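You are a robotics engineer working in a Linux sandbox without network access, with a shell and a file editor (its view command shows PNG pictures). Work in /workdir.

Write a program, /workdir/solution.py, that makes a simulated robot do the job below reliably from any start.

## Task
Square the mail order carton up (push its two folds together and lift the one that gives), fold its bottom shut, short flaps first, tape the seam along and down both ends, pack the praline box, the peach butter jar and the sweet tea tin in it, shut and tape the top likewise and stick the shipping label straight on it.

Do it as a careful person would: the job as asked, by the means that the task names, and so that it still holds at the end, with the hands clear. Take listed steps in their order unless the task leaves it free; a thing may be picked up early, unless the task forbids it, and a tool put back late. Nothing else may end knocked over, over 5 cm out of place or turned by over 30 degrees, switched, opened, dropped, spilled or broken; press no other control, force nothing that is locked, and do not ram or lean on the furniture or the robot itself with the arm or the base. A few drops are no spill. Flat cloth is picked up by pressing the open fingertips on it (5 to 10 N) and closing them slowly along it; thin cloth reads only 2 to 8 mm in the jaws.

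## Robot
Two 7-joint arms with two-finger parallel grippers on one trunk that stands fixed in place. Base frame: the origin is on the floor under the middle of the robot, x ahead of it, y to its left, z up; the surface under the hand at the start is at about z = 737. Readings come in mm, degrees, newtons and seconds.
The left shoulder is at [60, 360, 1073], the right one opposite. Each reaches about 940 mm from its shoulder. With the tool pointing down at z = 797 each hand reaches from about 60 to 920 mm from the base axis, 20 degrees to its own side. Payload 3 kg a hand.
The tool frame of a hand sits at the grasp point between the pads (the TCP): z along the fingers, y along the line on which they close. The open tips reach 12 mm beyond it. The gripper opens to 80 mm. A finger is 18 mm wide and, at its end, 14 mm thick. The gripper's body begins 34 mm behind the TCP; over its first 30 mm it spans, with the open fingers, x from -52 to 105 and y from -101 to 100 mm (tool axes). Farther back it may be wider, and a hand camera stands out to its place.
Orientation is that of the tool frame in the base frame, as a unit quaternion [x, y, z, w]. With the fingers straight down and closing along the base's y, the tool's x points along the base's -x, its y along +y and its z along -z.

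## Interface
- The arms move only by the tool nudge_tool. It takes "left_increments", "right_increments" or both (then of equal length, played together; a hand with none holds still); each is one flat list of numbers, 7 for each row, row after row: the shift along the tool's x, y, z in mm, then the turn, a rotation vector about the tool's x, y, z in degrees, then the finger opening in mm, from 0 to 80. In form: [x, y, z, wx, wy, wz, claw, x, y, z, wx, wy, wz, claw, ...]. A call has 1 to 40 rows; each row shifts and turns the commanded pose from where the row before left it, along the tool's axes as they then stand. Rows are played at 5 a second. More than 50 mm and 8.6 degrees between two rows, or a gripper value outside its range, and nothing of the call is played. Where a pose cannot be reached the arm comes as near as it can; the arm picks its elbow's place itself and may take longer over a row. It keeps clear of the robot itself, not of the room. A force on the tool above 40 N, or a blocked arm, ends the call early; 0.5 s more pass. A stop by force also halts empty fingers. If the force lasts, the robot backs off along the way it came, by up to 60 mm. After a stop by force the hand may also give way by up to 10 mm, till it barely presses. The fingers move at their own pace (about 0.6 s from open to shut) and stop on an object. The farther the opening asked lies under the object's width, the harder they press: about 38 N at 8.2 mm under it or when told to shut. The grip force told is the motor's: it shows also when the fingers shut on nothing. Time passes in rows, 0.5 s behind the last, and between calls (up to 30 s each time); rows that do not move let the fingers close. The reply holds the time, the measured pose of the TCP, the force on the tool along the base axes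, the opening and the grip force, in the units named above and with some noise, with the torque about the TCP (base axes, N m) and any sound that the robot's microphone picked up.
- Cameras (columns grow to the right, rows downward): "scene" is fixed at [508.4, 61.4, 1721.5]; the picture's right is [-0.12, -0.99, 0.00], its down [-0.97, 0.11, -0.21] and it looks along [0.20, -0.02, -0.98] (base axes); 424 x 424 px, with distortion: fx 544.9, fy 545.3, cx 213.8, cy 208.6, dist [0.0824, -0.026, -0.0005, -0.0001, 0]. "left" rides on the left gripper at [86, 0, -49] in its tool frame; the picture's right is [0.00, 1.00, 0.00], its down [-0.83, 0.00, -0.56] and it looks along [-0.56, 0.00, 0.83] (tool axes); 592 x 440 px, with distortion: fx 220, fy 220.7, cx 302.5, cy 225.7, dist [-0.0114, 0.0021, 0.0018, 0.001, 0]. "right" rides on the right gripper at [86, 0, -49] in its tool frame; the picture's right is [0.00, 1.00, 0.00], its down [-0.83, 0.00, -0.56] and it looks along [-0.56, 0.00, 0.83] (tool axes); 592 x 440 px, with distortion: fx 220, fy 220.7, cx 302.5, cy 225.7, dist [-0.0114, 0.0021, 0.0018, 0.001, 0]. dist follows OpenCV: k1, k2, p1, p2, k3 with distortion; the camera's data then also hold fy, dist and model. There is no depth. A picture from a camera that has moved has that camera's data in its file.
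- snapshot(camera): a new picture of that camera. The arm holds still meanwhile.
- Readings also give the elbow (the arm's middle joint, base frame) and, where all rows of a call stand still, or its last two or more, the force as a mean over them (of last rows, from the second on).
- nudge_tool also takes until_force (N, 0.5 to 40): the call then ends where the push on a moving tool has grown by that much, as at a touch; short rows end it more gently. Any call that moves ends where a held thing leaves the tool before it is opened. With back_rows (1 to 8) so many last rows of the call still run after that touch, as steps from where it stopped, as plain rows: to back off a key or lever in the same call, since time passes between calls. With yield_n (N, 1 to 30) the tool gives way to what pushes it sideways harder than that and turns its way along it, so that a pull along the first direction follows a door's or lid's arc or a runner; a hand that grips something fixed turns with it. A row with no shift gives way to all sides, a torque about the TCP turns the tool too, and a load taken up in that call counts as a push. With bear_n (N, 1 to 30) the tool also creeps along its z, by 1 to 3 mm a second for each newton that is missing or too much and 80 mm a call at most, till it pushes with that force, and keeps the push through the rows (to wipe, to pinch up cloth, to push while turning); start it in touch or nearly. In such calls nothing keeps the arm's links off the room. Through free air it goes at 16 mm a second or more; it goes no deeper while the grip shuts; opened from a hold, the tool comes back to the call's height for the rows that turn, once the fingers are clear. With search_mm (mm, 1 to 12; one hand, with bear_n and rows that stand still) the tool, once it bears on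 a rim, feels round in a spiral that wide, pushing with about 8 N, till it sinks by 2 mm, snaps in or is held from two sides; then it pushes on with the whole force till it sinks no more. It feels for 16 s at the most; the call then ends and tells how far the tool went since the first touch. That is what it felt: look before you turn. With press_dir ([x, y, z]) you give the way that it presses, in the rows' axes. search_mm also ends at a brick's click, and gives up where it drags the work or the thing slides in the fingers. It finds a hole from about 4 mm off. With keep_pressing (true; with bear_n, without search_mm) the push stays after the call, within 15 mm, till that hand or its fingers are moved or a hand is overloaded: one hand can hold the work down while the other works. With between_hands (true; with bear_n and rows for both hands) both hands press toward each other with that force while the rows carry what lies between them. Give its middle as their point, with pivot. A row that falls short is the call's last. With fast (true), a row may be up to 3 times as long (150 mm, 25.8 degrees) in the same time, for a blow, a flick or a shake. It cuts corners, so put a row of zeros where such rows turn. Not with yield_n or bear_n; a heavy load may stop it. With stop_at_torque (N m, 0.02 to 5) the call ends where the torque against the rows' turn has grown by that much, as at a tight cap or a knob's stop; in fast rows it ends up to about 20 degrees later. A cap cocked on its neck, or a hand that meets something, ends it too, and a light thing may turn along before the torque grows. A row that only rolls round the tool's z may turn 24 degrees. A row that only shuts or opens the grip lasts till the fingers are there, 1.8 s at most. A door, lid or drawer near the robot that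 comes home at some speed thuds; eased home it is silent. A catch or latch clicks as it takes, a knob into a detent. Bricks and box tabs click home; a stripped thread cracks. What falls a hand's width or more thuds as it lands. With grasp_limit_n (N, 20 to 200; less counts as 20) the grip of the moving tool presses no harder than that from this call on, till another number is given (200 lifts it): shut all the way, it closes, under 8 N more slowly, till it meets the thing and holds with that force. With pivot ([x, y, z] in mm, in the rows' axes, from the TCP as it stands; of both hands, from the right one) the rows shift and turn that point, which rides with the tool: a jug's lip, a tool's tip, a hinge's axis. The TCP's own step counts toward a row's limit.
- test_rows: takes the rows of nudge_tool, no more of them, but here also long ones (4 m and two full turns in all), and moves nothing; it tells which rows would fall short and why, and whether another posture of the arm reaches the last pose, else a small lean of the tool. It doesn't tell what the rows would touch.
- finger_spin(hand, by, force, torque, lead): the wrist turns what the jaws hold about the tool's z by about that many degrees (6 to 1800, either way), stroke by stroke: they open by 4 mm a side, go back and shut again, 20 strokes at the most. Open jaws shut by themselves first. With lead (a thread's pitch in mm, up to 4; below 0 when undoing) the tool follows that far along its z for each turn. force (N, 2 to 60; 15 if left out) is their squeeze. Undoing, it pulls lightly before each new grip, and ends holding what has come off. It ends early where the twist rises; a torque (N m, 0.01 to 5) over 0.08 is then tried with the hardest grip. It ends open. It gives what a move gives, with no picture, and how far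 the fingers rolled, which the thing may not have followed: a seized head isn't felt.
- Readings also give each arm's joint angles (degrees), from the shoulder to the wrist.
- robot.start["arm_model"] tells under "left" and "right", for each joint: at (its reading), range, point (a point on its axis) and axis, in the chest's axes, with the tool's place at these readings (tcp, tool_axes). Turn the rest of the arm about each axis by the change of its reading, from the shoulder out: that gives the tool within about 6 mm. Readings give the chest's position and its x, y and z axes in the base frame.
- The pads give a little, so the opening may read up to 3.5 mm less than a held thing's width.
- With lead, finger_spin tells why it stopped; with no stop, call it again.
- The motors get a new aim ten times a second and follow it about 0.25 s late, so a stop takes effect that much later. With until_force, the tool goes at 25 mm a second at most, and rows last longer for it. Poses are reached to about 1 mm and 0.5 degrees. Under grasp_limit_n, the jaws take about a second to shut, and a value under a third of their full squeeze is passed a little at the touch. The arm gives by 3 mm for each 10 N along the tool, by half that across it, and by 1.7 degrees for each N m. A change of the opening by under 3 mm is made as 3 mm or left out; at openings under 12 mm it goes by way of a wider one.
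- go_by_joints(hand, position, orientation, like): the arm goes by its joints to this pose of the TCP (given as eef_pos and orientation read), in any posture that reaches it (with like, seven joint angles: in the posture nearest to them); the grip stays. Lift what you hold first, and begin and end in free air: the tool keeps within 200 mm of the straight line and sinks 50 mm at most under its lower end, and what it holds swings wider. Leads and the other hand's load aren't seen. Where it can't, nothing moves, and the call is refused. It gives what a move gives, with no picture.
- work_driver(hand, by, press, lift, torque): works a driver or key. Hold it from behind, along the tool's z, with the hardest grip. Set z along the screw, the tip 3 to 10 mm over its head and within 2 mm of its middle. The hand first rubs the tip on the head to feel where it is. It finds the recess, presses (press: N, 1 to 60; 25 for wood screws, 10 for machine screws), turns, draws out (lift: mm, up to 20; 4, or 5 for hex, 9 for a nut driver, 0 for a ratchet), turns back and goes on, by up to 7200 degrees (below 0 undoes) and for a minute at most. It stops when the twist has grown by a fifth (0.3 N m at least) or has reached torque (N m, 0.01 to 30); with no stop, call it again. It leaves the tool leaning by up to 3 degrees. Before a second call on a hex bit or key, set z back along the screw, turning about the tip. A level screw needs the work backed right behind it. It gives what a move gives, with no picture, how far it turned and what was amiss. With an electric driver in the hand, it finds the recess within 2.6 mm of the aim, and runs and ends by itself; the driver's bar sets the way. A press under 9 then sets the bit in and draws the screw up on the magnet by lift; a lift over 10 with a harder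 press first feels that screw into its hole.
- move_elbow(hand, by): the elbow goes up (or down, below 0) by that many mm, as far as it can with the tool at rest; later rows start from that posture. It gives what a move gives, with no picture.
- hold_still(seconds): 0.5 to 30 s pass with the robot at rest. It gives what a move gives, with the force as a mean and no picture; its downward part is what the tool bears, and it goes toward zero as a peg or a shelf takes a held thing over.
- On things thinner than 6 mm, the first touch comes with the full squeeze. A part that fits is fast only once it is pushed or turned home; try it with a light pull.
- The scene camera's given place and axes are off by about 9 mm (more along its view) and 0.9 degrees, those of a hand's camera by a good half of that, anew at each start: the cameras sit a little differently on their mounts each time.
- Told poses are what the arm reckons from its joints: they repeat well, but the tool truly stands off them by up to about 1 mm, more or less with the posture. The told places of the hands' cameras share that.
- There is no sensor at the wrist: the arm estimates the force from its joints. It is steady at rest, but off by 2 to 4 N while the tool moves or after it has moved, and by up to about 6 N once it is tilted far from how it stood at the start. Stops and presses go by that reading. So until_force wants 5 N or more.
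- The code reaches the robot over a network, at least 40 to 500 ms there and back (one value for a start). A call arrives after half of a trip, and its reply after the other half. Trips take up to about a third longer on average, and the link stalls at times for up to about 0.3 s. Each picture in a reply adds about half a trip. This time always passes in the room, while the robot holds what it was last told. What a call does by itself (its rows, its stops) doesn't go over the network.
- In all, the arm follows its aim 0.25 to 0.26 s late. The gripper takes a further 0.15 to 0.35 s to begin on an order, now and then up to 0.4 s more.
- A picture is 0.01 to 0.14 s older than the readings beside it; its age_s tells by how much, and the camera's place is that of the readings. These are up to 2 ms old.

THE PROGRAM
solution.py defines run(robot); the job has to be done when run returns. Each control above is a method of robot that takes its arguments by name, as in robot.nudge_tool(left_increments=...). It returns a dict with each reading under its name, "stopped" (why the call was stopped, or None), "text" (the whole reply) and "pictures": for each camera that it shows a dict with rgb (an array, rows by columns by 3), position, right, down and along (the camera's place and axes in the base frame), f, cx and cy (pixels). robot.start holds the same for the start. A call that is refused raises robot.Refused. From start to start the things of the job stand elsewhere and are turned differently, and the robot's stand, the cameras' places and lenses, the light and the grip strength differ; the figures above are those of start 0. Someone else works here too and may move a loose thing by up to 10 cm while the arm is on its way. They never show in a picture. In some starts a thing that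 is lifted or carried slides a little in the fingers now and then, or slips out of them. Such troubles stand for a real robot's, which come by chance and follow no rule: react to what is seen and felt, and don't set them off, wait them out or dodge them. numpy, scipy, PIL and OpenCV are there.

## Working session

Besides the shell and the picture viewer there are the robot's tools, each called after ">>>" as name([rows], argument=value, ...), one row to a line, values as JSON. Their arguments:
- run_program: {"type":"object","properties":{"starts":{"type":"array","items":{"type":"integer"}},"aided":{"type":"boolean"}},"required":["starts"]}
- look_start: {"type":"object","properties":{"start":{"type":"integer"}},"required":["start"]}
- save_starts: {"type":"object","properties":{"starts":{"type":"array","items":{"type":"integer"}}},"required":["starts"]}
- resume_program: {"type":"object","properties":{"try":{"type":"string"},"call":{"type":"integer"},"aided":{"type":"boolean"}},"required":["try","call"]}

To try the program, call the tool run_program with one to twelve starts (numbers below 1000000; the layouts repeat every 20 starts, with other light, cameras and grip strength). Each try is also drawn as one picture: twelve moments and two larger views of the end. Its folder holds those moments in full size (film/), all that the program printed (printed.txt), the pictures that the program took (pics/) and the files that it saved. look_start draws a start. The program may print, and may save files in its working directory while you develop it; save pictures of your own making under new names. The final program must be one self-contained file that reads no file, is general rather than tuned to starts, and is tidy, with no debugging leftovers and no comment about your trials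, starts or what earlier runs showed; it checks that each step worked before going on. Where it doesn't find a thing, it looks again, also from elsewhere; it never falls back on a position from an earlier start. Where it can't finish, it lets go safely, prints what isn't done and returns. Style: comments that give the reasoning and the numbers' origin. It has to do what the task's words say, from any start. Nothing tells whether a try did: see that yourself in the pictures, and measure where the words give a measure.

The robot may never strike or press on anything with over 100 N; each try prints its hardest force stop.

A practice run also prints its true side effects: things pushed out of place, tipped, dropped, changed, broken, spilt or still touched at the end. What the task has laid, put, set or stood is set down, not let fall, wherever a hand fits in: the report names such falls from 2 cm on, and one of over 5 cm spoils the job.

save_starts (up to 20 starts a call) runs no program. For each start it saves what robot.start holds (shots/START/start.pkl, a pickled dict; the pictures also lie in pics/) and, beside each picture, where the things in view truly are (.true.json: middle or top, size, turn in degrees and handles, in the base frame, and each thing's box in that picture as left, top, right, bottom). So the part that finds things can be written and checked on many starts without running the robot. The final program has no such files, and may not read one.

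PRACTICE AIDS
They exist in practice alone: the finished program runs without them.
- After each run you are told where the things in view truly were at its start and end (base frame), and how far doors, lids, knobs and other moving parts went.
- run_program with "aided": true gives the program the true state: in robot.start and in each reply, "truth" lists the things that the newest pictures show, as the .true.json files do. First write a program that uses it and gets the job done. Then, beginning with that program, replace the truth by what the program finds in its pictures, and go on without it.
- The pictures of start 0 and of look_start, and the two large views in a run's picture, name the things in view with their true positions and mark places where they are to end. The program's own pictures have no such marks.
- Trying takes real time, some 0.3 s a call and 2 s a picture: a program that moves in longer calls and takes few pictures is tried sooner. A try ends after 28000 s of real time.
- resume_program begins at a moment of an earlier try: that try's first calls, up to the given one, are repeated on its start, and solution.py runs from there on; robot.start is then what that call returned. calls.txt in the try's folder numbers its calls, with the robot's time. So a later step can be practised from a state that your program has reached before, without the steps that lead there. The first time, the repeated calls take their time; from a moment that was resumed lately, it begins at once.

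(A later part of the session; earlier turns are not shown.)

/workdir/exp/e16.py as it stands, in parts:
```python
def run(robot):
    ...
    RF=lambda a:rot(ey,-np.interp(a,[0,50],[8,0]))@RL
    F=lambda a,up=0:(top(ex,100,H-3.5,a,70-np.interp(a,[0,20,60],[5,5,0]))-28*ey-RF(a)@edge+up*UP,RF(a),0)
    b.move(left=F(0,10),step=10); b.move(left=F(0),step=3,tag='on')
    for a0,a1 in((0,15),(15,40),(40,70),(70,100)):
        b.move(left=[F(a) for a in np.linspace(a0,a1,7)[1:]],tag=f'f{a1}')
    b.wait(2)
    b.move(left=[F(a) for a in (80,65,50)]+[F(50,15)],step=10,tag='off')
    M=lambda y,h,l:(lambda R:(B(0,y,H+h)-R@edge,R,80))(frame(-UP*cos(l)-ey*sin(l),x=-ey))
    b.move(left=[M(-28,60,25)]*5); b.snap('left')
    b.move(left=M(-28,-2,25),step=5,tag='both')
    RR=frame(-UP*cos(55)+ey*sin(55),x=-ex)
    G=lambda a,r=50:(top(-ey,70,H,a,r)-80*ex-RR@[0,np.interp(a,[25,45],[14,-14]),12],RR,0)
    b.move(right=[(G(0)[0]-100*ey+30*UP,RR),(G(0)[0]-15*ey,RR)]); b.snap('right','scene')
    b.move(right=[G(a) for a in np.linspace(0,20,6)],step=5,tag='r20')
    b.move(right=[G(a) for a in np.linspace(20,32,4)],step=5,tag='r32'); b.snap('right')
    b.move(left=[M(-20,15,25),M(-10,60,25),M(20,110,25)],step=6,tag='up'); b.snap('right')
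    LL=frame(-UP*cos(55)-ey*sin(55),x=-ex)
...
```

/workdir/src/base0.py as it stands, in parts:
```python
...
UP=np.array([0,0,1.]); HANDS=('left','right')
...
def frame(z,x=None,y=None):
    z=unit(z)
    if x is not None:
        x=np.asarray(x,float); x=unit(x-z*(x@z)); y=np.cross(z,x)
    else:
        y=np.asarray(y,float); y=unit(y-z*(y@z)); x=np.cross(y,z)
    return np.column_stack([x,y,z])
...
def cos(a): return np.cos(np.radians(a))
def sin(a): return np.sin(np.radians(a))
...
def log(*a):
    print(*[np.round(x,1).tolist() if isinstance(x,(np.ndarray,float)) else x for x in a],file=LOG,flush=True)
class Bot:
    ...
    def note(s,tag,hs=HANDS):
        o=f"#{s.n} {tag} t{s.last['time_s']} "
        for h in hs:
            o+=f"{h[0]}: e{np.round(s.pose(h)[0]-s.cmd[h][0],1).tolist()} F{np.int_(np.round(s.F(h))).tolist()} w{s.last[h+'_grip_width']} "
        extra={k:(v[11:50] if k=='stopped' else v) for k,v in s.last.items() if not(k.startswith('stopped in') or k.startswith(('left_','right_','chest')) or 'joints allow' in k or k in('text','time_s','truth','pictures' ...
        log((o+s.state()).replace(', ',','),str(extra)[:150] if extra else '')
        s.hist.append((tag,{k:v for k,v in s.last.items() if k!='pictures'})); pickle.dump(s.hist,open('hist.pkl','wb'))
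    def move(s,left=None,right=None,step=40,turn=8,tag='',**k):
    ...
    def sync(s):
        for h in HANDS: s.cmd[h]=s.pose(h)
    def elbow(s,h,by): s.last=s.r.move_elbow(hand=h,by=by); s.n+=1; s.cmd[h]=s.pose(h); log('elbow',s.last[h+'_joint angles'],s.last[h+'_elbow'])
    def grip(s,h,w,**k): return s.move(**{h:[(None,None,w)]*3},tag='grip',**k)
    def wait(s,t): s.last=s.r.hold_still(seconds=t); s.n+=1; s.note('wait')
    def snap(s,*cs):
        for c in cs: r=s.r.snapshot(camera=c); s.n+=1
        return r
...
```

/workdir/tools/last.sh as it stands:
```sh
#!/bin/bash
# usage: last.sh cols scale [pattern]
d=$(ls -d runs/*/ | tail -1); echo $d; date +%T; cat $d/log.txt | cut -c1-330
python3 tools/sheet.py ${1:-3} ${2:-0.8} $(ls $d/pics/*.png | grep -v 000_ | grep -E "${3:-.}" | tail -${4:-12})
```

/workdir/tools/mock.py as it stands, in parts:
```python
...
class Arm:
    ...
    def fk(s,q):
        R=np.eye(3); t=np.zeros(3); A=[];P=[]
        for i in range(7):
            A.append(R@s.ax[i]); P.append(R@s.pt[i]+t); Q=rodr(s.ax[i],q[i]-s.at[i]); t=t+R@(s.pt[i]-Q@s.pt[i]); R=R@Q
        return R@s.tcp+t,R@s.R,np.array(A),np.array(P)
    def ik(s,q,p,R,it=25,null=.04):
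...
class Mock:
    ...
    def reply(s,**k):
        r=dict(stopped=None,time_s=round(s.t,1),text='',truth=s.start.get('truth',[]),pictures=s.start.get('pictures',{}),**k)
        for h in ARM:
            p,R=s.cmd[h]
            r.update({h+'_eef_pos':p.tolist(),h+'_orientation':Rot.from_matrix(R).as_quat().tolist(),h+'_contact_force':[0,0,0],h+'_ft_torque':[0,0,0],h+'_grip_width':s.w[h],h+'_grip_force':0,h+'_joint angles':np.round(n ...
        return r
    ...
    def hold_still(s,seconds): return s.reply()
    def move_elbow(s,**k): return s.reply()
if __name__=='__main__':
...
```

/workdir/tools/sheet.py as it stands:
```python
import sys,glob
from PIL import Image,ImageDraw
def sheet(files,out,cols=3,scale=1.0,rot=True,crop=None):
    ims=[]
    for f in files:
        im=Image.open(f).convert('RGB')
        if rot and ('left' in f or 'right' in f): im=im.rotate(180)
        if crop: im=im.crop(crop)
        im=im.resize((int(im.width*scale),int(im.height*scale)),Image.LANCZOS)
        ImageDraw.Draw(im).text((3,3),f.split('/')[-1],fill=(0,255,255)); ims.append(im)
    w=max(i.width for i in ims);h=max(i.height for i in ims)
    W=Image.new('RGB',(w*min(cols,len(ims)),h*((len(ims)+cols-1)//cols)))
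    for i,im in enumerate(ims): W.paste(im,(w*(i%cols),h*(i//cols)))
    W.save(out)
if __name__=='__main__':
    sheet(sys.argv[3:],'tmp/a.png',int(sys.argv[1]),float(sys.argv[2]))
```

View /workdir/tmp/a.png

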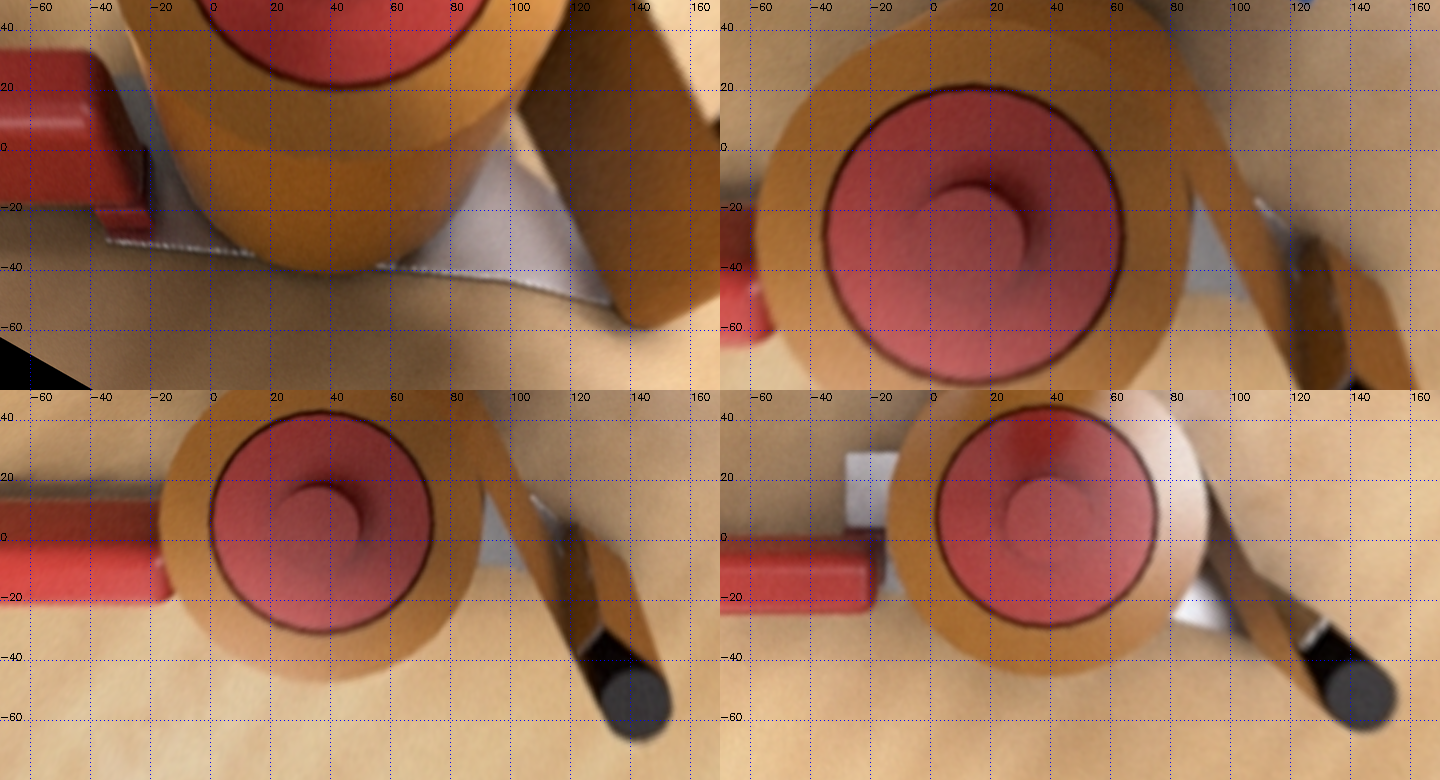

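```bash
cd /workdir && cat > exp/e19.py <<'E'
def run(robot):
    b=Bot(robot); b.g['left']=0; b.watch=('red tape gun',)
    ex=np.array([cos(-1.4),sin(-1.4),0.]); ey=np.cross(UP,ex); c=np.array([668,-71.5,743.]); H=172
    B=lambda x,y,z:c+x*ex+y*ey+z*UP
    def top(out,dist,h,a,r,off=3.5):
        d=UP*cos(a)-out*sin(a); n=out*cos(a)+UP*sin(a)
        return B(0,0,h)+dist*out+r*d+off*n
    R=frame(-UP,x=-ex)
    K=lambda out,a,up=0:(top(out,71.7,H,a,70,1.7*sin(a))+(12+up-np.interp(a,[0,20,60,90],[5,5,3,4]))*UP,R,0)
    b.move(left=[K(ey,a) for a in(80,70,60,50)]+[K(ey,48,20)],tag='up',step=12); b.snap('right')
    g=np.array([739,-444,772.]); X=np.array([cos(6),sin(6),0]); Y=np.cross(UP,X); be=30
    gp=g-38*X-17*Y; RG=frame(-UP*cos(be)+X*sin(be),x=X)
    b.move(right=[(B(-180,-250,H+60),frame(.7*ex-UP-.5*ey,x=UP),60),(gp+120*UP,RG,60)])
    RH=frame(-UP*cos(50)+ex*sin(50),x=-UP); edge=np.array([8.7,0,12.])
    Hd=lambda a,up=0:(B(-72,0,H+70*cos(a)+1.7+up)-RH@edge,RH,float(np.clip(2*(71.7-70*sin(a))-6,12,80)))
    b.move(left=[Hd(42,15)]*3)
    b.move(left=[Hd(a) for a in np.linspace(42,90,14)]+[Hd(90,-6)],tag='hold'); b.snap('scene')
    b.move(right=(gp+15*UP,RG,60),step=20)
    b.move(right=(gp-6*UP,RG,60),step=2,until_force=6)
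    roller=RG.T@(g+141.5*X-50.5*Y-b.cmd['right'][0]); gp=b.cmd['right'][0]; log(gp-g,roller)
    b.grip('right',0); b.snap('right')
    b.sync(); b.move(left=Hd(90,-7),step=2,tag='press')
    b.move(right=(gp+30*UP,RG),step=5)
    b.move(right=(gp+300*UP-30*X,RG),step=20)
    def G(q,a):
        Xg=ex*cos(a)-UP*sin(a); R=frame(ey*cos(be)+Xg*sin(be),x=Xg); return (q-R@roller,R)
    T=H+1.75; W=103.75
    b.move(right=[G(B(W+50,-150,T+40),60),G(B(W+35,0,T+20),75)],turn=6); log(b.last['right_joint angles']); b.snap('right','scene')
    b.move(right=G(B(W+25,0,T-50),75),step=10); b.snap('scene')
    b.move(right=G(B(W+12,0,T-50),75),step=3)
    b.move(right=G(B(W+8,0,T-50),75),step=2,tag='press'); b.snap('scene')
    for z in(-40,-20,0): b.move(right=G(B(W+8,0,T+z),75),step=4,tag=f'z{z}')
    b.move(right=[G(B(W+8*cos(t),0,T+8*sin(t)),75) for t in(30,60,90)],step=3,tag='corner'); b.snap('scene')
    for x in(80,50,20): b.move(right=G(B(x,0,T+6),75),step=5,tag=f'x{x}')
    b.snap('scene','left','right')
    log(list(b.T()))
E
cat src/base0.py exp/e19.py > solution.py; V=1 python tools/mock.py 023_start1 106
```

```text
1 up [24, 39, 15, 74, -10, 68, 38] [20, 4, 25, 160, -133, 80, -14] 
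3  [24, 39, 15, 74, -10, 68, 38] [-50, 34, 36, 120, -47, 6, -164] 
4  [53, 19, -13, 113, -77, 27, 106] [-50, 34, 36, 120, -47, 6, -164] 
5 hold [54, 27, -15, 111, -86, 24, 119] [-50, 34, 36, 120, -47, 6, -164] 
7  [54, 27, -15, 111, -86, 24, 119] [-32, 44, 14, 113, -58, -6, -151] 
8  [54, 27, -15, 111, -86, 24, 119] [-29, 47, 11, 110, -64, -7, -144] 
9 grip [54, 27, -15, 111, -86, 24, 119] [-30, 47, 11, 110, -66, -7, -143] 
11 press [54, 27, -15, 111, -86, 24, 119] [-30, 47, 11, 110, -66, -7, -143] 
12  [54, 27, -15, 111, -86, 24, 119] [-37, 44, 19, 112, -66, -2, -145] 
13  [54, 27, -15, 111, -86, 24, 119] [-93, 25, 84, 125, -32, 26, -176] 
14  [54, 27, -15, 111, -86, 24, 119] [-24, 45, 54, 81, 29, 45, -102] 
17  [54, 27, -15, 111, -86, 24, 119] [-21, 45, 48, 86, 39, 41, -113] 
19  [54, 27, -15, 111, -86, 24, 119] [-20, 41, 45, 89, 45, 42, -116] 
20 press [54, 27, -15, 111, -86, 24, 119] [-19, 39, 43, 90, 47, 42, -118] 
22 z-40 [54, 27, -15, 111, -86, 24, 119] [-17, 38, 40, 90, 49, 44, -118] 
23 z-20 [54, 27, -15, 111, -86, 24, 119] [-14, 35, 36, 89, 52, 47, -117] 
24 z0 [54, 27, -15, 111, -86, 24, 119] [-11, 33, 32, 88, 54, 49, -116] 
25 corner [54, 27, -15, 111, -86, 24, 119] [-8, 30, 28, 89, 57, 51, -117] 
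27 x80 [54, 27, -15, 111, -86, 24, 119] [-7, 25, 26, 95, 62, 51, -120] 
28 x50 [54, 27, -15, 111, -86, 24, 119] [-5, 19, 23, 102, 67, 51, -123] 
29 x20 [54, 27, -15, 111, -86, 24, 119] [-2, 14, 20, 108, 71, 51, -126] 
mock done 47
```

```bash
cd /workdir && python - <<'E'
s=open('exp/e19.py').read()
s=s.replace("RH=frame(-UP*cos(50)+ex*sin(50),x=-UP); edge=np.array([8.7,0,12.])","RH=frame(-UP*cos(50)+ex*sin(50),x=UP); edge=np.array([-8.7,0,12.])")
s=s.replace("b.move(left=[Hd(42,15)]*3)","b.move(left=[(B(0,0,H+110),R),(B(-40,0,H+130),frame(-UP+.3*ex-.3*ey,x=ey)),Hd(42,15)])")
s=s.replace("b.snap('scene')","b.snap('left')")
open('exp/e19.py','w').write(s)
E
cat src/base0.py exp/e19.py > solution.py; V=1 python tools/mock.py 023_start1 106 | head -5
```

```text
1 up [24, 39, 15, 74, -10, 68, 38] [20, 4, 25, 160, -133, 80, -14] 
3  [24, 39, 15, 74, -10, 68, 38] [-50, 34, 36, 120, -47, 6, -164] 
4  [32, 19, 10, 113, -83, 32, -73] [-50, 34, 36, 120, -47, 6, -164] 
5 hold [36, 26, 6, 111, -92, 31, -61] [-50, 34, 36, 120, -47, 6, -164] 
7  [36, 26, 6, 111, -92, 31, -61] [-32, 44, 14, 113, -58, -6, -151] 
```

>>> resume_program(try="023_start1", call=106, aided=true)

```text
start 1: the program crashed; ended at 242 s after 5 calls; force stops 1, the hardest at 52 N; side effects: mo carton front bottom is still touched; picture: runs/024_start1/film.png
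truly, at the start (base frame, mm): mail order carton middle [709.0, -55.0, 744.0], turned -94.0 degrees; praline box middle [729.0, 164.0, 763.0], turned -61.0 degrees; mail order carton inside top [665.0, -52.0, 816.0], turned -94.0 degrees; peach butter jar middle [605.0, -369.0, 776.0], turned -84.0 degrees; sweet tea tin middle [617.0, 191.0, 776.0], turned -99.0 degrees; shipping label middle [832.0, 143.0, 818.0], turned -94.0 degrees; mail order carton back bottom flap middle [615.0, -189.0, 753.0], turned to 0.0 degrees (shut 90.0, open 0.0); mail order carton front bottom flap middle [623.0, -50.0, 744.0], turned to 0.0 degrees (shut 90.0, open 0.0); mail order carton back wall middle [701.0, -195.0, 753.0], turned to 178.0 degrees (shut 90.0, open 0.0); label feeder middle [863.0, 141.0, 780.0], turned -94.0 degrees; mail order carton left bottom flap middle [629.0, -20.0, 751.0], turned to 0.0 degrees (shut 90.0, open 0.0); mail order carton left wall middle [711.0, -25.0, 751.0], turned to 2.0 degrees (shut 90.0, open 0.0); mail order carton left top flap middle [794.0, -30.0, 751.0], turned to 0.0 degrees (shut 90.0, open 0.0); mail order carton back top flap middle [787.0, -200.0, 753.0], turned to 0.0 degrees (shut 90.0, open 0.0)
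truly, at the end (base frame, mm): mail order carton middle [663.0, -131.0, 864.0], turned -6.0 degrees; praline box middle [729.0, 164.0, 763.0], turned -61.0 degrees; mail order carton inside top [671.0, -60.0, 909.0], turned -6.0 degrees; peach butter jar middle [605.0, -369.0, 776.0], turned -84.0 degrees; sweet tea tin middle [603.0, 195.0, 776.0], turned -100.0 degrees; shipping label middle [832.0, 143.0, 818.0], turned -94.0 degrees; mail order carton left bottom flap middle [604.0, -52.0, 912.0], turned to 87.9 degrees (shut 90.0, open 0.0); mail order carton front bottom flap middle [667.0, -98.0, 927.0], turned to 69.4 degrees (shut 90.0, open 0.0); mail order carton left wall middle [568.0, -49.0, 864.0], turned to 91.0 degrees (shut 90.0, open 0.0); mail order carton back bottom flap middle [673.0, -15.0, 938.0], turned to 50.1 degrees (shut 90.0, open 0.0); red tape gun middle [739.0, -444.0, 772.0], turned 6.0 degrees; mail order carton back wall middle [676.0, 12.0, 864.0], turned to 89.0 degrees (shut 90.0, open 0.0); mail order carton right bottom flap middle [735.0, -67.0, 912.0], turned to 88.6 degrees (shut 90.0, open 0.0); mail order carton front top flap middle [663.0, -131.0, 778.0], turned to -0.1 degrees (shut 90.0, open 0.0); mail order carton right wall middle [771.0, -70.0, 864.0], turned to 91.0 degrees (shut 90.0, open 0.0); mail order carton right top flap middle [771.0, -70.0, 782.0], turned to 0.0 degrees (shut 90.0, open 0.0)
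truly, parts that move: mail order carton back bottom flap turns from 90 (shut) to 0 (open) degrees: 0 at the start, -0.5 to 88.5 on the way, 50.1 at the end; mail order carton front bottom flap turns from 90 (shut) to 0 (open) degrees: 0 at the start, 0 to 75.2 on the way, 69.4 at the end; mail order carton back wall turns from 90 (shut) to 0 (open) degrees: 178 at the start, 89 to 178 on the way, 89 at the end; mail order carton left bottom flap turns from 90 (shut) to 0 (open) degrees: 0 at the start, 0 to 89.6 on the way, 87.9 at the end; mail order carton left wall turns from 90 (shut) to 0 (open) degrees: 2 at the start, 2 to 91 on the way, 91 at the end; mail order carton left top flap turns from 90 (shut) to 0 (open) degrees: 0 at the start, 0 to 0 on the way, -0 at the end; mail order carton back top flap turns from 90 (shut) to 0 (open) degrees: 0 at the start, -3.2 to 3.7 on the way, -0.1 at the end; mail order carton right bottom flap turns from 90 (shut) to 0 (open) degrees: 83.9 at the start, 82.8 to 89.6 on the way, 88.6 at the end
Traceback (most recent call last):
  File "solution.py", line 99, in run
    b.move(left=[Hd(a) for a in np.linspace(42,90,14)]+[Hd(90,-6)],tag='hold'); b.snap('left')
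    ~~~~~~^^^^^^^^^^^^^^^^^^^^^^^^^^^^^^^^^^^^^^^^^^^^^^^^^^^^^^^^^^^^^^^^^^^^
  File "solution.py", line 62, in move
    if s.last['stopped'] and 'until_force' not in k: raise RuntimeError(s.last['stopped'])
                                                     ^^^^^^^^^^^^^^^^^^^^^^^^^^^^^^^^^^^^^
RuntimeError: stopped in row 15 (left hand): the force on the tool passed its limit at 52 N (the readings are from after the stop); the commanded pose is now the measured one
```

```bash
cd /workdir && tools/last.sh 4 0.65
```

```text
runs/024_start1/
23:01:49
#1 up t227.8 l: e[-0.5,0.3,-6.6] F[0,1,0] w0.0 r: e[0.2,0.0,-0.2] F[-2,-2,-5] w12.2 wall 90/90 b[86 86 42 47] t[-0 0 1 ?] ton [669,-139,864] y-1 t90 
#3  t232.0 l: e[-0.6,0.2,-6.1] F[0,1,2] w0.0 r: e[0.0,0.2,-0.1] F[-1,-2,-2] w60.2 wall 90/90 b[86 86 42 47] t[-0 ? 1 ?] ton [669,-139,864] y-1 t90 gun [739,-444,772] y6 t0 
#4  t238.0 l: e[-0.1,0.4,-5.5] F[0,-1,0] w44.2 r: e[-0.2,-0.1,-0.3] F[-2,-2,1] w60.2 wall 90/90 b[86 86 42 47] t[-0 ? 1 ?] ton [669,-139,864] y-1 t90 gun [739,-444,772] y6 t0 
#5 hold t241.6 l: e[-0.0,0.6,23.1] F[-2,-1,4] w24.6 r: e[0.0,-0.1,-0.2] F[-1,-2,-2] w60.2 wall 91/89 b[88 89 70 50] t[-0 ? -0 ?] ton [663,-131,864] y-6 t90 gun [739,-444,772] y6 t0 {'stopped': 'row 15 (left hand): the force on the to', 'stops so far': '1, the hardest at 52 N'}
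```

View /workdir/tmp/a.png

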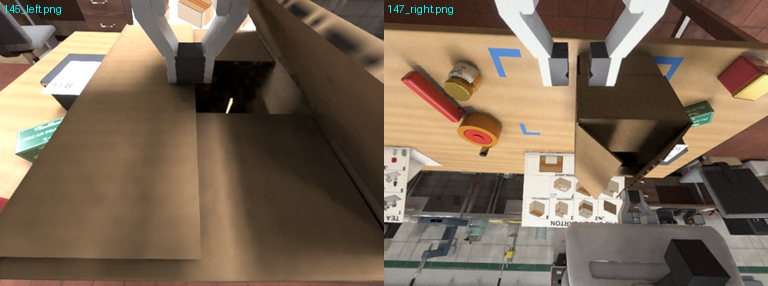

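```bash
cd /workdir && python -c "
from PIL import Image
im=Image.open('runs/024_start1/film.png'); im.crop((0,600,1280,1000)).save('tmp/a.png')"; tail -7 runs/024_start1/calls.txt | cut -c1-100
```

```text
105 225.1 s snapshot
106 225.4 s snapshot
107 227.8 s nudge_tool
108 228.0 s snapshot
109 232.0 s nudge_tool
110 238.0 s nudge_tool
111 241.6 s nudge_tool
```

View /workdir/tmp/a.png

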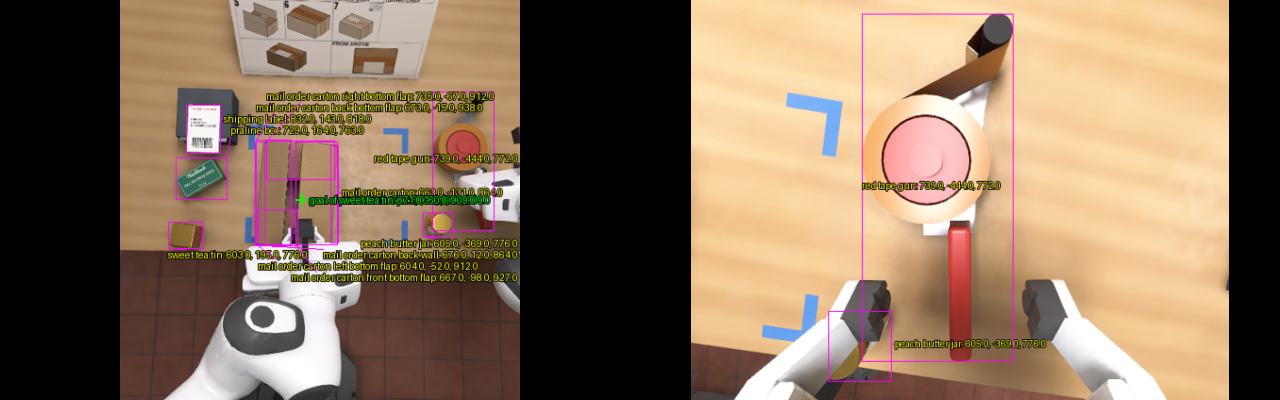

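```bash
cd /workdir && python - <<'E'
s=open('exp/e19.py').read()
L=s.split('\n')
L=[l for l in L if "tag='up',step=12" not in l and 'B(-180,-250' not in l]
s='\n'.join(L)
s=s.replace("float(np.clip(2*(71.7-70*sin(a))-6,12,80))","52")
s=s.replace("b.move(left=[(B(0,0,H+110),R),(B(-40,0,H+130),frame(-UP+.3*ex-.3*ey,x=ey)),Hd(42,15)])","b.grip('left',52); b.move(left=Hd(42,20),until_force=20); b.sync(); b.move(left=Hd(42,15))")
s=s.replace("b.move(left=[Hd(a) for a in np.linspace(42,90,14)]+[Hd(90,-6)],tag='hold'); b.snap('left')","for u in(45,30,15,5,-3,-8): b.move(left=Hd(90,u),step=4,tag=f'hold{u}')\n    b.snap('left')")
s=s.replace("b.sync(); b.move(left=Hd(90,-7),step=2,tag='press')","b.sync(); b.move(left=Hd(90,-9),step=2,tag='press')")
open('exp/e20.py','w').write(s)
E
cat src/base0.py exp/e20.py > solution.py; python tools/mock.py 024_start1 110 | head -5
```

```text
mock done 46
```

>>> resume_program(try="024_start1", call=110, aided=true)

```text
start 1: the program ran to its end; ended at 292 s after 36 calls; force stops 0; side effects: mo carton back bottom is still touched; mo carton front bottom is still touched; mo gun is still touched; picture: runs/025_start1/film.png
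truly, at the start (base frame, mm): mail order carton middle [709.0, -55.0, 744.0], turned -94.0 degrees; praline box middle [729.0, 164.0, 763.0], turned -61.0 degrees; mail order carton inside top [665.0, -52.0, 816.0], turned -94.0 degrees; peach butter jar middle [605.0, -369.0, 776.0], turned -84.0 degrees; sweet tea tin middle [617.0, 191.0, 776.0], turned -99.0 degrees; shipping label middle [832.0, 143.0, 818.0], turned -94.0 degrees; mail order carton back bottom flap middle [615.0, -189.0, 753.0], turned to 0.0 degrees (shut 90.0, open 0.0); mail order carton front bottom flap middle [623.0, -50.0, 744.0], turned to 0.0 degrees (shut 90.0, open 0.0); mail order carton back wall middle [701.0, -195.0, 753.0], turned to 178.0 degrees (shut 90.0, open 0.0); label feeder middle [863.0, 141.0, 780.0], turned -94.0 degrees; mail order carton left bottom flap middle [629.0, -20.0, 751.0], turned to 0.0 degrees (shut 90.0, open 0.0); mail order carton left wall middle [711.0, -25.0, 751.0], turned to 2.0 degrees (shut 90.0, open 0.0); mail order carton left top flap middle [794.0, -30.0, 751.0], turned to 0.0 degrees (shut 90.0, open 0.0); mail order carton back top flap middle [787.0, -200.0, 753.0], turned to 0.0 degrees (shut 90.0, open 0.0)
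truly, at the end (base frame, mm): mail order carton middle [669.0, -139.0, 864.0], turned -1.0 degrees; praline box middle [729.0, 164.0, 763.0], turned -61.0 degrees; mail order carton inside top [670.0, -67.0, 909.0], turned -1.0 degrees; peach butter jar middle [605.0, -369.0, 776.0], turned -84.0 degrees; sweet tea tin middle [603.0, 195.0, 776.0], turned -100.0 degrees; shipping label middle [832.0, 143.0, 818.0], turned -94.0 degrees; mail order carton left bottom flap middle [604.0, -66.0, 911.0], turned to 90.0 degrees (shut 90.0, open 0.0); red tape gun middle [700.0, -73.0, 1078.0], turned -2.0 degrees; mail order carton left wall middle [569.0, -65.0, 864.0], turned to 89.8 degrees (shut 90.0, open 0.0); mail order carton front bottom flap middle [670.0, -104.0, 914.0], turned to 90.3 degrees (shut 90.0, open 0.0); mail order carton back bottom flap middle [672.0, -31.0, 914.0], turned to 90.3 degrees (shut 90.0, open 0.0); mail order carton back wall middle [673.0, 4.0, 864.0], turned to 90.2 degrees (shut 90.0, open 0.0); mail order carton right bottom flap middle [737.0, -69.0, 911.0], turned to 90.0 degrees (shut 90.0, open 0.0); mail order carton right top flap middle [772.0, -70.0, 782.0], turned to 0.0 degrees (shut 90.0, open 0.0); label feeder middle [863.0, 141.0, 780.0], turned -94.0 degrees
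truly, parts that move: mail order carton back bottom flap turns from 90 (shut) to 0 (open) degrees: 0 at the start, 0 to 90.3 on the way, 90.3 at the end; mail order carton front bottom flap turns from 90 (shut) to 0 (open) degrees: 0 at the start, 0 to 90.3 on the way, 90.3 at the end; mail order carton back wall turns from 90 (shut) to 0 (open) degrees: 178 at the start, 90.2 to 178 on the way, 90.2 at the end; mail order carton left bottom flap turns from 90 (shut) to 0 (open) degrees: 0 at the start, 0 to 90 on the way, 90 at the end; mail order carton left wall turns from 90 (shut) to 0 (open) degrees: 2 at the start, 2 to 89.8 on the way, 89.8 at the end; mail order carton left top flap turns from 90 (shut) to 0 (open) degrees: 0 at the start, 0 to 0 on the way, -0 at the end; mail order carton back top flap turns from 90 (shut) to 0 (open) degrees: 0 at the start, 0 to 0 on the way, 0 at the end; mail order carton right bottom flap turns from 90 (shut) to 0 (open) degrees: 89.6 at the start, 86.5 to 90 on the way, 90 at the end
```

```bash
cd /workdir && tools/last.sh 4 0.65
```

```text
runs/025_start1/
23:05:00
#1 grip t239.7 l: e[0.1,-0.1,-0.5] F[-2,-2,0] w52.2 r: e[0.0,0.0,0.0] F[-2,-2,1] w60.2 wall 90/90 b[86 86 42 47] t[-0 ? 1 ?] ton [669,-139,864] y-1 t90 gun [739,-444,772] y6 t0 
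#2  t240.8 l: e[-0.0,-0.2,-0.4] F[-2,-2,-3] w52.2 r: e[0.0,0.0,0.0] F[-2,-2,0] w60.2 wall 90/90 b[86 86 42 47] t[-0 ? 1 ?] ton [669,-139,864] y-1 t90 gun [739,-444,772] y6 t0 
#3  t241.7 l: e[0.3,-0.4,0.7] F[-1,0,-1] w52.2 r: e[0.0,0.0,0.1] F[-1,-2,0] w60.2 wall 90/90 b[86 86 42 47] t[-0 ? 1 ?] ton [669,-139,864] y-1 t90 gun [739,-444,772] y6 t0 
#4 hold45 t243.6 l: e[-0.0,-0.0,0.8] F[-1,0,2] w52.5 r: e[0.0,0.0,0.1] F[-1,-2,0] w60.2 wall 90/90 b[86 87 43 48] t[-0 ? 1 ?] ton [669,-139,864] y-1 t90 gun [739,-444,772] y6 t0 
#5 hold30 t245.3 l: e[0.5,0.1,1.2] F[-3,-1,3] w52.5 r: e[-0.1,0.0,0.1] F[-1,-2,0] w60.2 wall 90/90 b[87 88 54 58] t[-0 ? 1 ?] ton [669,-139,864] y-1 t90 gun [739,-444,772] y6 t0 
#6 hold15 t246.8 l: e[0.3,-0.2,2.7] F[-1,-2,6] w52.8 r: e[-0.1,0.0,0.2] F[-1,-2,0] w60.2 wall 90/90 b[88 88 66 70] t[-0 ? 1 ?] ton [669,-139,864] y-1 t90 gun [739,-444,772] y6 t0 
#7 hold5 t248.1 l: e[-0.1,-0.5,4.5] F[0,-1,9] w52.5 r: e[-0.2,0.0,0.2] F[-1,-2,0] w60.2 wall 90/90 b[89 89 77 79] t[-0 ? 1 ?] ton [669,-139,864] y-1 t90 gun [739,-444,772] y6 t0 
#8 hold-3 t249.2 l: e[-0.0,-0.4,4.3] F[0,-1,10] w52.2 r: e[-0.2,0.1,0.2] F[-1,-3,0] w60.2 wall 90/90 b[90 90 88 88] t[-0 ? 1 ?] ton [669,-139,864] y-1 t90 gun [739,-444,772] y6 t0 
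#9 hold-8 t250.4 l: e[0.1,-0.8,7.6] F[-1,-2,15] w52.2 r: e[-0.2,0.0,0.3] F[-1,-3,0] w60.2 wall 90/90 b[90 90 90 90] t[-0 ? 1 ?] ton [669,-139,864] y-1 t90 gun [739,-444,772] y6 t0 
#11  t252.6 l: e[-0.1,-0.9,7.4] F[0,-1,16] w52.2 r: e[-0.2,-0.2,0.2] F[-1,-1,-1] w60.2 wall 90/90 b[90 90 90 90] t[-0 ? 1 ?] ton [669,-139,864] y-1 t90 gun [739,-444,772] y6 t0 
#12  t255.0 l: e[-0.5,-1.5,10.7] F[-1,0,8] w52.5 r: e[-0.6,0.8,9.1] F[-3,-4,3] w60.2 wall 90/90 b[89 90 86 87] t[-0 ? 1 ?] ton [669,-139,864] y-1 t90 gun [739,-444,772] y6 t0 {'stopped': 'row 9 (right hand): the force on the to'}
[-36.6, -20.1, 3.1] [154.3, 34.3, 92.7]
#13 grip t257.9 l: e[-0.5,-1.5,10.7] F[-1,0,8] w52.5 r: e[0.5,-0.2,-0.3] F[-2,-1,1] w22.1 wall 90/90 b[89 90 86 87] t[-0 ? 1 ?] ton [669,-139,864] y-1 t90 gun [740,-443,772] y6 t0 
#15 press t260.1 l: e[0.7,-1.3,8.3] F[-2,-2,24] w52.2 r: e[-0.1,-0.1,0.0] F[-1,-2,2] w22.1 wall 90/90 b[90 90 90 90] t[? 0 ? ?] ton [669,-139,864] y-1 t90 gun [740,-443,772] y6 t0 
#16  t262.9 l: e[0.9,-1.4,8.3] F[-1,-2,23] w52.2 r: e[0.6,-0.2,-0.1] F[-1,-2,-5] w22.1 wall 90/90 b[90 90 90 90] t[? 0 ? ?] ton [669,-139,864] y-1 t90 gun [740,-443,802] y6 t1 
#17  t266.4 l: e[1.0,-1.4,8.3] F[0,0,23] w52.2 r: e[-2.0,-2.3,0.1] F[-2,-1,-5] w22.1 wall 90/90 b[90 90 90 90] t[? 0 ? ?] ton [669,-139,864] y-1 t90 gun [708,-448,1072] y6 t1 
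#18  t271.6 l: e[0.6,-1.6,8.3] F[-1,-1,25] w52.2 r: e[-3.3,-1.0,2.3] F[-1,-3,-6] w22.1 wall 90/90 b[90 90 90 90] t[? 0 ? ?] ton [669,-139,864] y-1 t90 gun [817,-76,1089] y-1 t90 
[-30.8, 50.5, 64.4, 82.6, 17.5, 42.6, -98.0]
#21  t274.7 l: e[0.9,-1.4,8.3] F[0,-1,25] w52.2 r: e[-2.2,-0.8,2.9] F[0,-3,-3] w22.1 wall 90/90 b[90 90 90 90] t[? 0 ? ?] ton [669,-139,864] y-1 t90 gun [808,-75,1020] y-1 t90 
#23  t276.7 l: e[1.0,-1.4,8.3] F[0,0,25] w52.2 r: e[-2.0,-0.9,2.8] F[3,-2,-5] w22.1 wall 90/90 b[90 90 90 90] t[? 0 ? ?] ton [669,-139,864] y-1 t90 gun [796,-75,1020] y-1 t90 
#24 press t278.0 l: e[0.9,-1.4,8.4] F[0,0,24] w52.2 r: e[-1.2,-1.0,3.5] F[5,-1,-7] w22.1 wall 90/90 b[90 90 90 90] t[? 0 ? ?] ton [668,-139,865] y-1 t90 gun [793,-75,1021] y-1 t90 
#26 z-40 t279.6 l: e[1.0,-1.4,8.3] F[0,0,24] w52.2 r: e[-1.0,-1.3,2.8] F[3,-4,-7] w22.1 wall 90/90 b[90 90 90 90] t[? 0 ? ?] ton [669,-139,864] y-1 t90 gun [793,-75,1031] y-2 t90 {'heard': 'rip'}
#27 z-20 t281.4 l: e[1.0,-1.4,8.3] F[0,0,24] w52.2 r: e[-1.9,-1.0,1.6] F[2,-3,-6] w22.1 wall 90/90 b[90 90 90 90] t[? 0 ? ?] ton [669,-139,864] y-1 t90 gun [793,-75,1049] y-2 t90 
#28 z0 t283.1 l: e[0.9,-1.4,8.3] F[0,0,24] w52.2 r: e[-2.6,-0.8,2.2] F[0,-3,-4] w22.1 wall 90/90 b[90 90 90 90] t[? 0 ? ?] ton [669,-139,864] y-1 t90 gun [791,-75,1069] y-1 t90 {'heard': 'rip'}
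#29 corner t285.0 l: e[0.9,-1.4,8.3] F[0,0,24] w52.2 r: e[-3.0,-0.7,2.1] F[0,-4,-6] w22.1 wall 90/90 b[90 90 90 90] t[? 0 ? ?] ton [669,-139,864] y-1 t90 gun [783,-75,1077] y-1 t90 
#31 x80 t287.0 l: e[0.7,-1.3,8.3] F[-1,0,24] w52.2 r: e[-2.9,-0.8,4.9] F[2,-3,3] w22.1 wall 90/90 b[90 90 90 90] t[? 0 ? ?] ton [669,-139,864] y-1 t90 gun [759,-74,1078] y-1 t90 {'heard': 'rip'}
#32 x50 t288.9 l: e[0.7,-1.3,8.3] F[-1,0,24] w52.2 r: e[-2.3,-0.7,4.7] F[2,-3,5] w22.1 wall 90/90 b[90 90 90 90] t[? 0 ? ?] ton [669,-139,864] y-1 t90 gun [730,-73,1078] y-2 t90 {'heard': 'rip'}
#33 x20 t290.8 l: e[0.7,-1.3,8.3] F[-2,0,23] w52.2 r: e[-2.2,-0.7,4.6] F[2,-3,6] w22.1 wall 90/90 b[90 90 90 90] t[? 0 ? ?] ton [669,-139,864] y-1 t90 gun [700,-73,1078] y-2 t90 {'heard': 'rip'}
['carton', 'praline box', 'inside', 'peach butter jar', 'sweet tea tin', 'shipping label', 'left bottom flap', 'red tape gun', 'left wall', 'front bottom flap', 'back bottom flap', 'back wall', 'right bottom flap', 'right top flap', 'label feeder']
```

View /workdir/tmp/a.png

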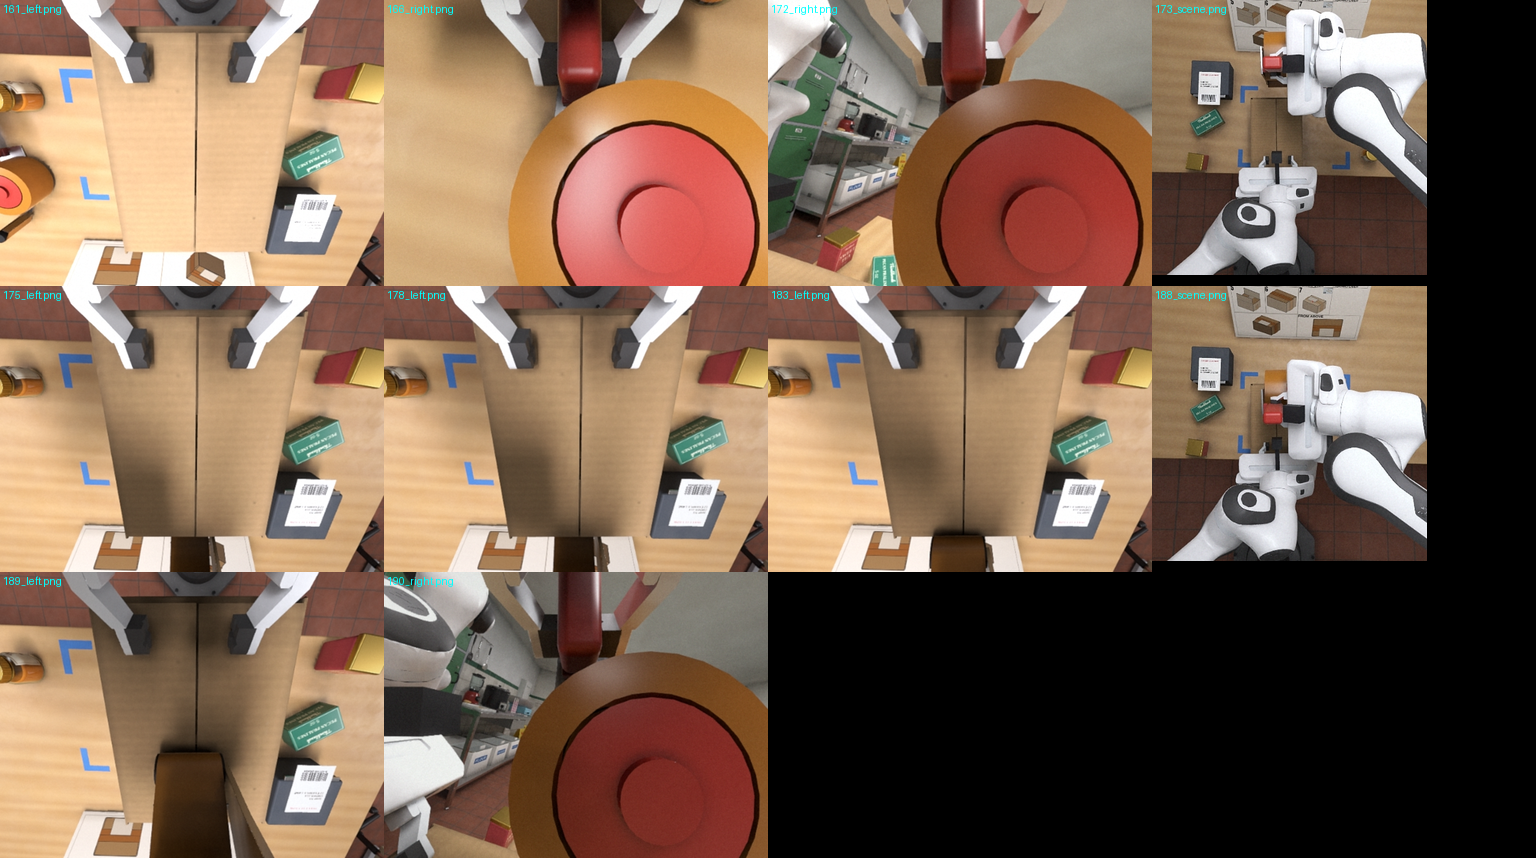

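```bash
cd /workdir && tail -2 runs/025_start1/calls.txt; cat > exp/e21.py <<'E'
def run(robot):
    b=Bot(robot); b.g['left']=52; b.g['right']=0; b.watch=('red tape gun',)
    ex=np.array([cos(-1.4),sin(-1.4),0.]); ey=np.cross(UP,ex); c=np.array([670.5,-71.5,743.]); H=172
    B=lambda x,y,z:c+x*ex+y*ey+z*UP
    roller=np.array([154.3, 34.3, 92.7]); be=30
    def G(q,a):
        Xg=ex*cos(a)-UP*sin(a); R=frame(ey*cos(be)+Xg*sin(be),x=Xg); return (q-R@roller,R)
    T=H+1.75; W=103.75; edge=np.array([-8.7,0,12.])
    def Hd(x,y,up,yaw,lean):
        R=frame(-UP*cos(lean)+(ex*cos(yaw)-ey*sin(yaw))*sin(lean),x=UP); return (B(x,y,T+up)-R@edge,R)
    b.cmd['left']=Hd(-74.5,0,-9,0,50); b.cmd['right']=G(B(17.5,0,T+6),75)
    b.move(left=Hd(-74,0,10,0,50),step=4,tag='let'); b.wait(2); b.snap('left')
    b.move(left=[Hd(-90,70,20,40,55),Hd(-20,62,20,90,62)]); b.snap('left'); log(b.last['left_joint angles'])
    b.move(left=Hd(-20,62,-8,90,62),step=4,tag='hold')
    b.move(right=G(B(-20,0,T+6),60),step=5,turn=2,tag='x'); b.snap('left')
    b.move(right=G(B(-95,0,T+6),45),step=5,turn=2,tag='x'); b.snap('left')
    b.move(right=[G(B(-W-7*sin(t),0,T+7*cos(t)),45) for t in(0,30,60,90)],step=3,tag='corner')
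    for z in(-25,-55): b.move(right=G(B(-W-7,0,T+z),45),step=4,tag=f'z{z}')
    b.snap('left')
    for a in(55,65,72,80): b.move(right=G(B(-W-7-max(0,25.4*cos(122-a)-12),0,T-55),a),turn=2,tag=f'a{a}')
    b.snap('left')
    b.move(right=G(B(-W-14,0,T-62),80),step=2,tag='down')
    b.move(right=G(B(-W-30,0,T-62),80),step=2,tag='away'); b.snap('left')
E
cat src/base0.py exp/e21.py > solution.py; V=1 python tools/mock.py 025_start1 146
```

```text
145 291.3 s snapshot
146 291.6 s snapshot
1 let [23, 25, 21, 112, -94, 36, -65] [-52, 41, 81, 114, 28, 29, -106] 
2 wait [23, 25, 21, 112, -94, 36, -65] [-52, 41, 81, 114, 28, 29, -106] 
4  [-8, 73, 52, 51, -164, -33, -91] [-52, 41, 81, 114, 28, 29, -106] {'left MOCK short': 'row 12 87mm 23deg'}
6 hold [-7, 76, 51, 50, -164, -33, -94] [-52, 41, 81, 114, 28, 29, -106] {'left MOCK short': 'row 6 84mm 23deg'}
7 x [-7, 76, 51, 50, -164, -33, -94] [-66, 44, 98, 134, 41, 9, -130] 
9 x [-7, 76, 51, 50, -164, -33, -94] [-70, 63, 107, 159, 31, -21, -139] 
11 corner [-7, 76, 51, 50, -164, -33, -94] [-71, 62, 105, 162, 23, -23, -131] 
12 z-25 [-7, 76, 51, 50, -164, -33, -94] [-68, 62, 98, 163, 13, -25, -127] 
13 z-55 [-7, 76, 51, 50, -164, -33, -94] [-65, 62, 89, 163, 1, -28, -122] 
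15 a55 [-7, 76, 51, 50, -164, -33, -94] [-68, 58, 93, 158, 3, -15, -109] 
16 a65 [-7, 76, 51, 50, -164, -33, -94] [-69, 56, 95, 151, 4, -3, -101] 
17 a72 [-7, 76, 51, 50, -164, -33, -94] [-68, 55, 94, 146, 6, 5, -95] 
18 a80 [-7, 76, 51, 50, -164, -33, -94] [-66, 53, 92, 139, 8, 14, -91] 
20 down [-7, 76, 51, 50, -164, -33, -94] [-65, 54, 91, 139, 8, 13, -91] 
21 away [-7, 76, 51, 50, -164, -33, -94] [-67, 54, 93, 142, 8, 12, -91] 
mock done 34
```

```bash
cd /workdir && python - <<'E'
s=open('exp/e21.py').read()
s=s.replace("b.move(left=[Hd(-90,70,20,40,55),Hd(-20,62,20,90,62)])","b.g['left']=80; b.move(left=[Hd(-90,80,20,30,55),Hd(-10,83,20,55,55)])")
s=s.replace("Hd(-20,62,-8,90,62)","Hd(-10,83,-8,55,55)")
s=s.replace("b.cmd['left']=Hd(-74.5","b.elbow('right',200); b.sync(); b.note('e')\n    b.move(right=G(B(17.5,0,T+6),75),step=2); #")
open('exp/e21.py','w').write(s)
s=open('tools/mock.py').read()
s=s.replace("    def move_elbow(s,**k): return s.reply()","""    def move_elbow(s,hand,by):
        A=ARM[hand]; q=s.q[hand]; p,R=s.cmd[hand]; z0=A.fk(q)[3][3][2]
        for i in range(200):
            x,Q,Ax,P=A.fk(q); J=np.vstack([np.cross(Ax,x-P).T/300,Ax.T]); n=np.linalg.svd(J)[2][-1]*.03
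            if (A.fk(q+n)[3][3][2]-P[3][2])*by<0: n=-n
            q2=A.ik(q+n,p,R,null=0)[0]; z=A.fk(q2)[3][3][2]
            if (z-P[3][2])*np.sign(by)<.05 or abs(z-z0)>abs(by): break
            q=q2
        s.q[hand]=q; return s.reply()""")
open('tools/mock.py','w').write(s)
E
cat src/base0.py exp/e21.py > solution.py; V=1 python tools/mock.py 025_start1 146
```

```text
1 e [21, 28, 23, 112, -97, 37, -62] [3, 12, 13, 109, 73, 53, -128] 
2  [21, 28, 23, 112, -97, 37, -62] [4, 13, 12, 109, 72, 53, -127] 
3 let [22, 26, 22, 112, -94, 36, -64] [4, 13, 12, 109, 72, 53, -127] 
4 wait [22, 26, 22, 112, -94, 36, -64] [4, 13, 12, 109, 72, 53, -127] 
6  [-20, 50, 49, 92, -154, -12, -77] [4, 13, 12, 109, 72, 53, -127] 
8 hold [-23, 55, 49, 96, -136, -9, -100] [4, 13, 12, 109, 72, 53, -127] 
9 x [-23, 55, 49, 96, -136, -9, -100] [10, -1, 10, 128, 89, 46, -152] 
11 x [-23, 55, 49, 96, -136, -9, -100] [19, -18, 10, 150, 113, 41, -181] 
13 corner [-23, 55, 49, 96, -136, -9, -100] [20, -19, 10, 152, 115, 40, -182] 
14 z-25 [-23, 55, 49, 96, -136, -9, -100] [19, -16, 10, 153, 118, 42, -187] 
15 z-55 [-23, 55, 49, 96, -136, -9, -100] [18, -12, 11, 153, 122, 44, -193] 
17 a55 [-23, 55, 49, 96, -136, -9, -100] [18, -10, 9, 147, 109, 43, -174] 
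18 a65 [-23, 55, 49, 96, -136, -9, -100] [17, -6, 6, 141, 97, 45, -156] 
19 a72 [-23, 55, 49, 96, -136, -9, -100] [17, -3, 5, 137, 90, 48, -146] 
20 a80 [-23, 55, 49, 96, -136, -9, -100] [16, 1, 3, 132, 83, 52, -134] 
22 down [-23, 55, 49, 96, -136, -9, -100] [16, 2, 3, 132, 83, 52, -135] 
23 away [-23, 55, 49, 96, -136, -9, -100] [17, -1, 3, 134, 84, 51, -136] 
mock done 34
```

```bash
cd /workdir && python - <<'E'
s=open('exp/e21.py').read()
s=s.replace("b.g['left']=80; b.move(left=[Hd(-90,80,20,30,55),Hd(-10,83,20,55,55)])","b.g['left']=80; RS=frame(-UP*cos(35)-ey*sin(35),x=ey); S=lambda up:(B(-20,58,T+up)-RS@[8.7,0,12],RS); b.move(left=[Hd(-100,150,30,0,50),(B(-60,170,T+60),frame(-UP,x=ex+ey)),S(20)])")
s=s.replace("Hd(-10,83,-8,55,55)","S(-10)").replace(",45)",",50)").replace("in(55,65,72,80)","in(58,65,72,80)")
open('exp/e21.py','w').write(s)
E
cat src/base0.py exp/e21.py > solution.py; V=1 python tools/mock.py 025_start1 146 | sed -n 5,11p
```

```text
6  [6, 31, 24, 103, 33, 38, -90] [4, 13, 12, 109, 72, 53, -127] 
8 hold [10, 33, 21, 103, 36, 36, -93] [4, 13, 12, 109, 72, 53, -127] 
9 x [10, 33, 21, 103, 36, 36, -93] [10, -1, 10, 128, 89, 46, -152] 
11 x [10, 33, 21, 103, 36, 36, -93] [18, -16, 9, 147, 106, 41, -171] 
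13 corner [10, 33, 21, 103, 36, 36, -93] [20, -18, 8, 149, 108, 40, -172] 
14 z-25 [10, 33, 21, 103, 36, 36, -93] [20, -15, 8, 150, 112, 41, -178] 
15 z-55 [10, 33, 21, 103, 36, 36, -93] [21, -11, 7, 150, 115, 42, -183] 
```

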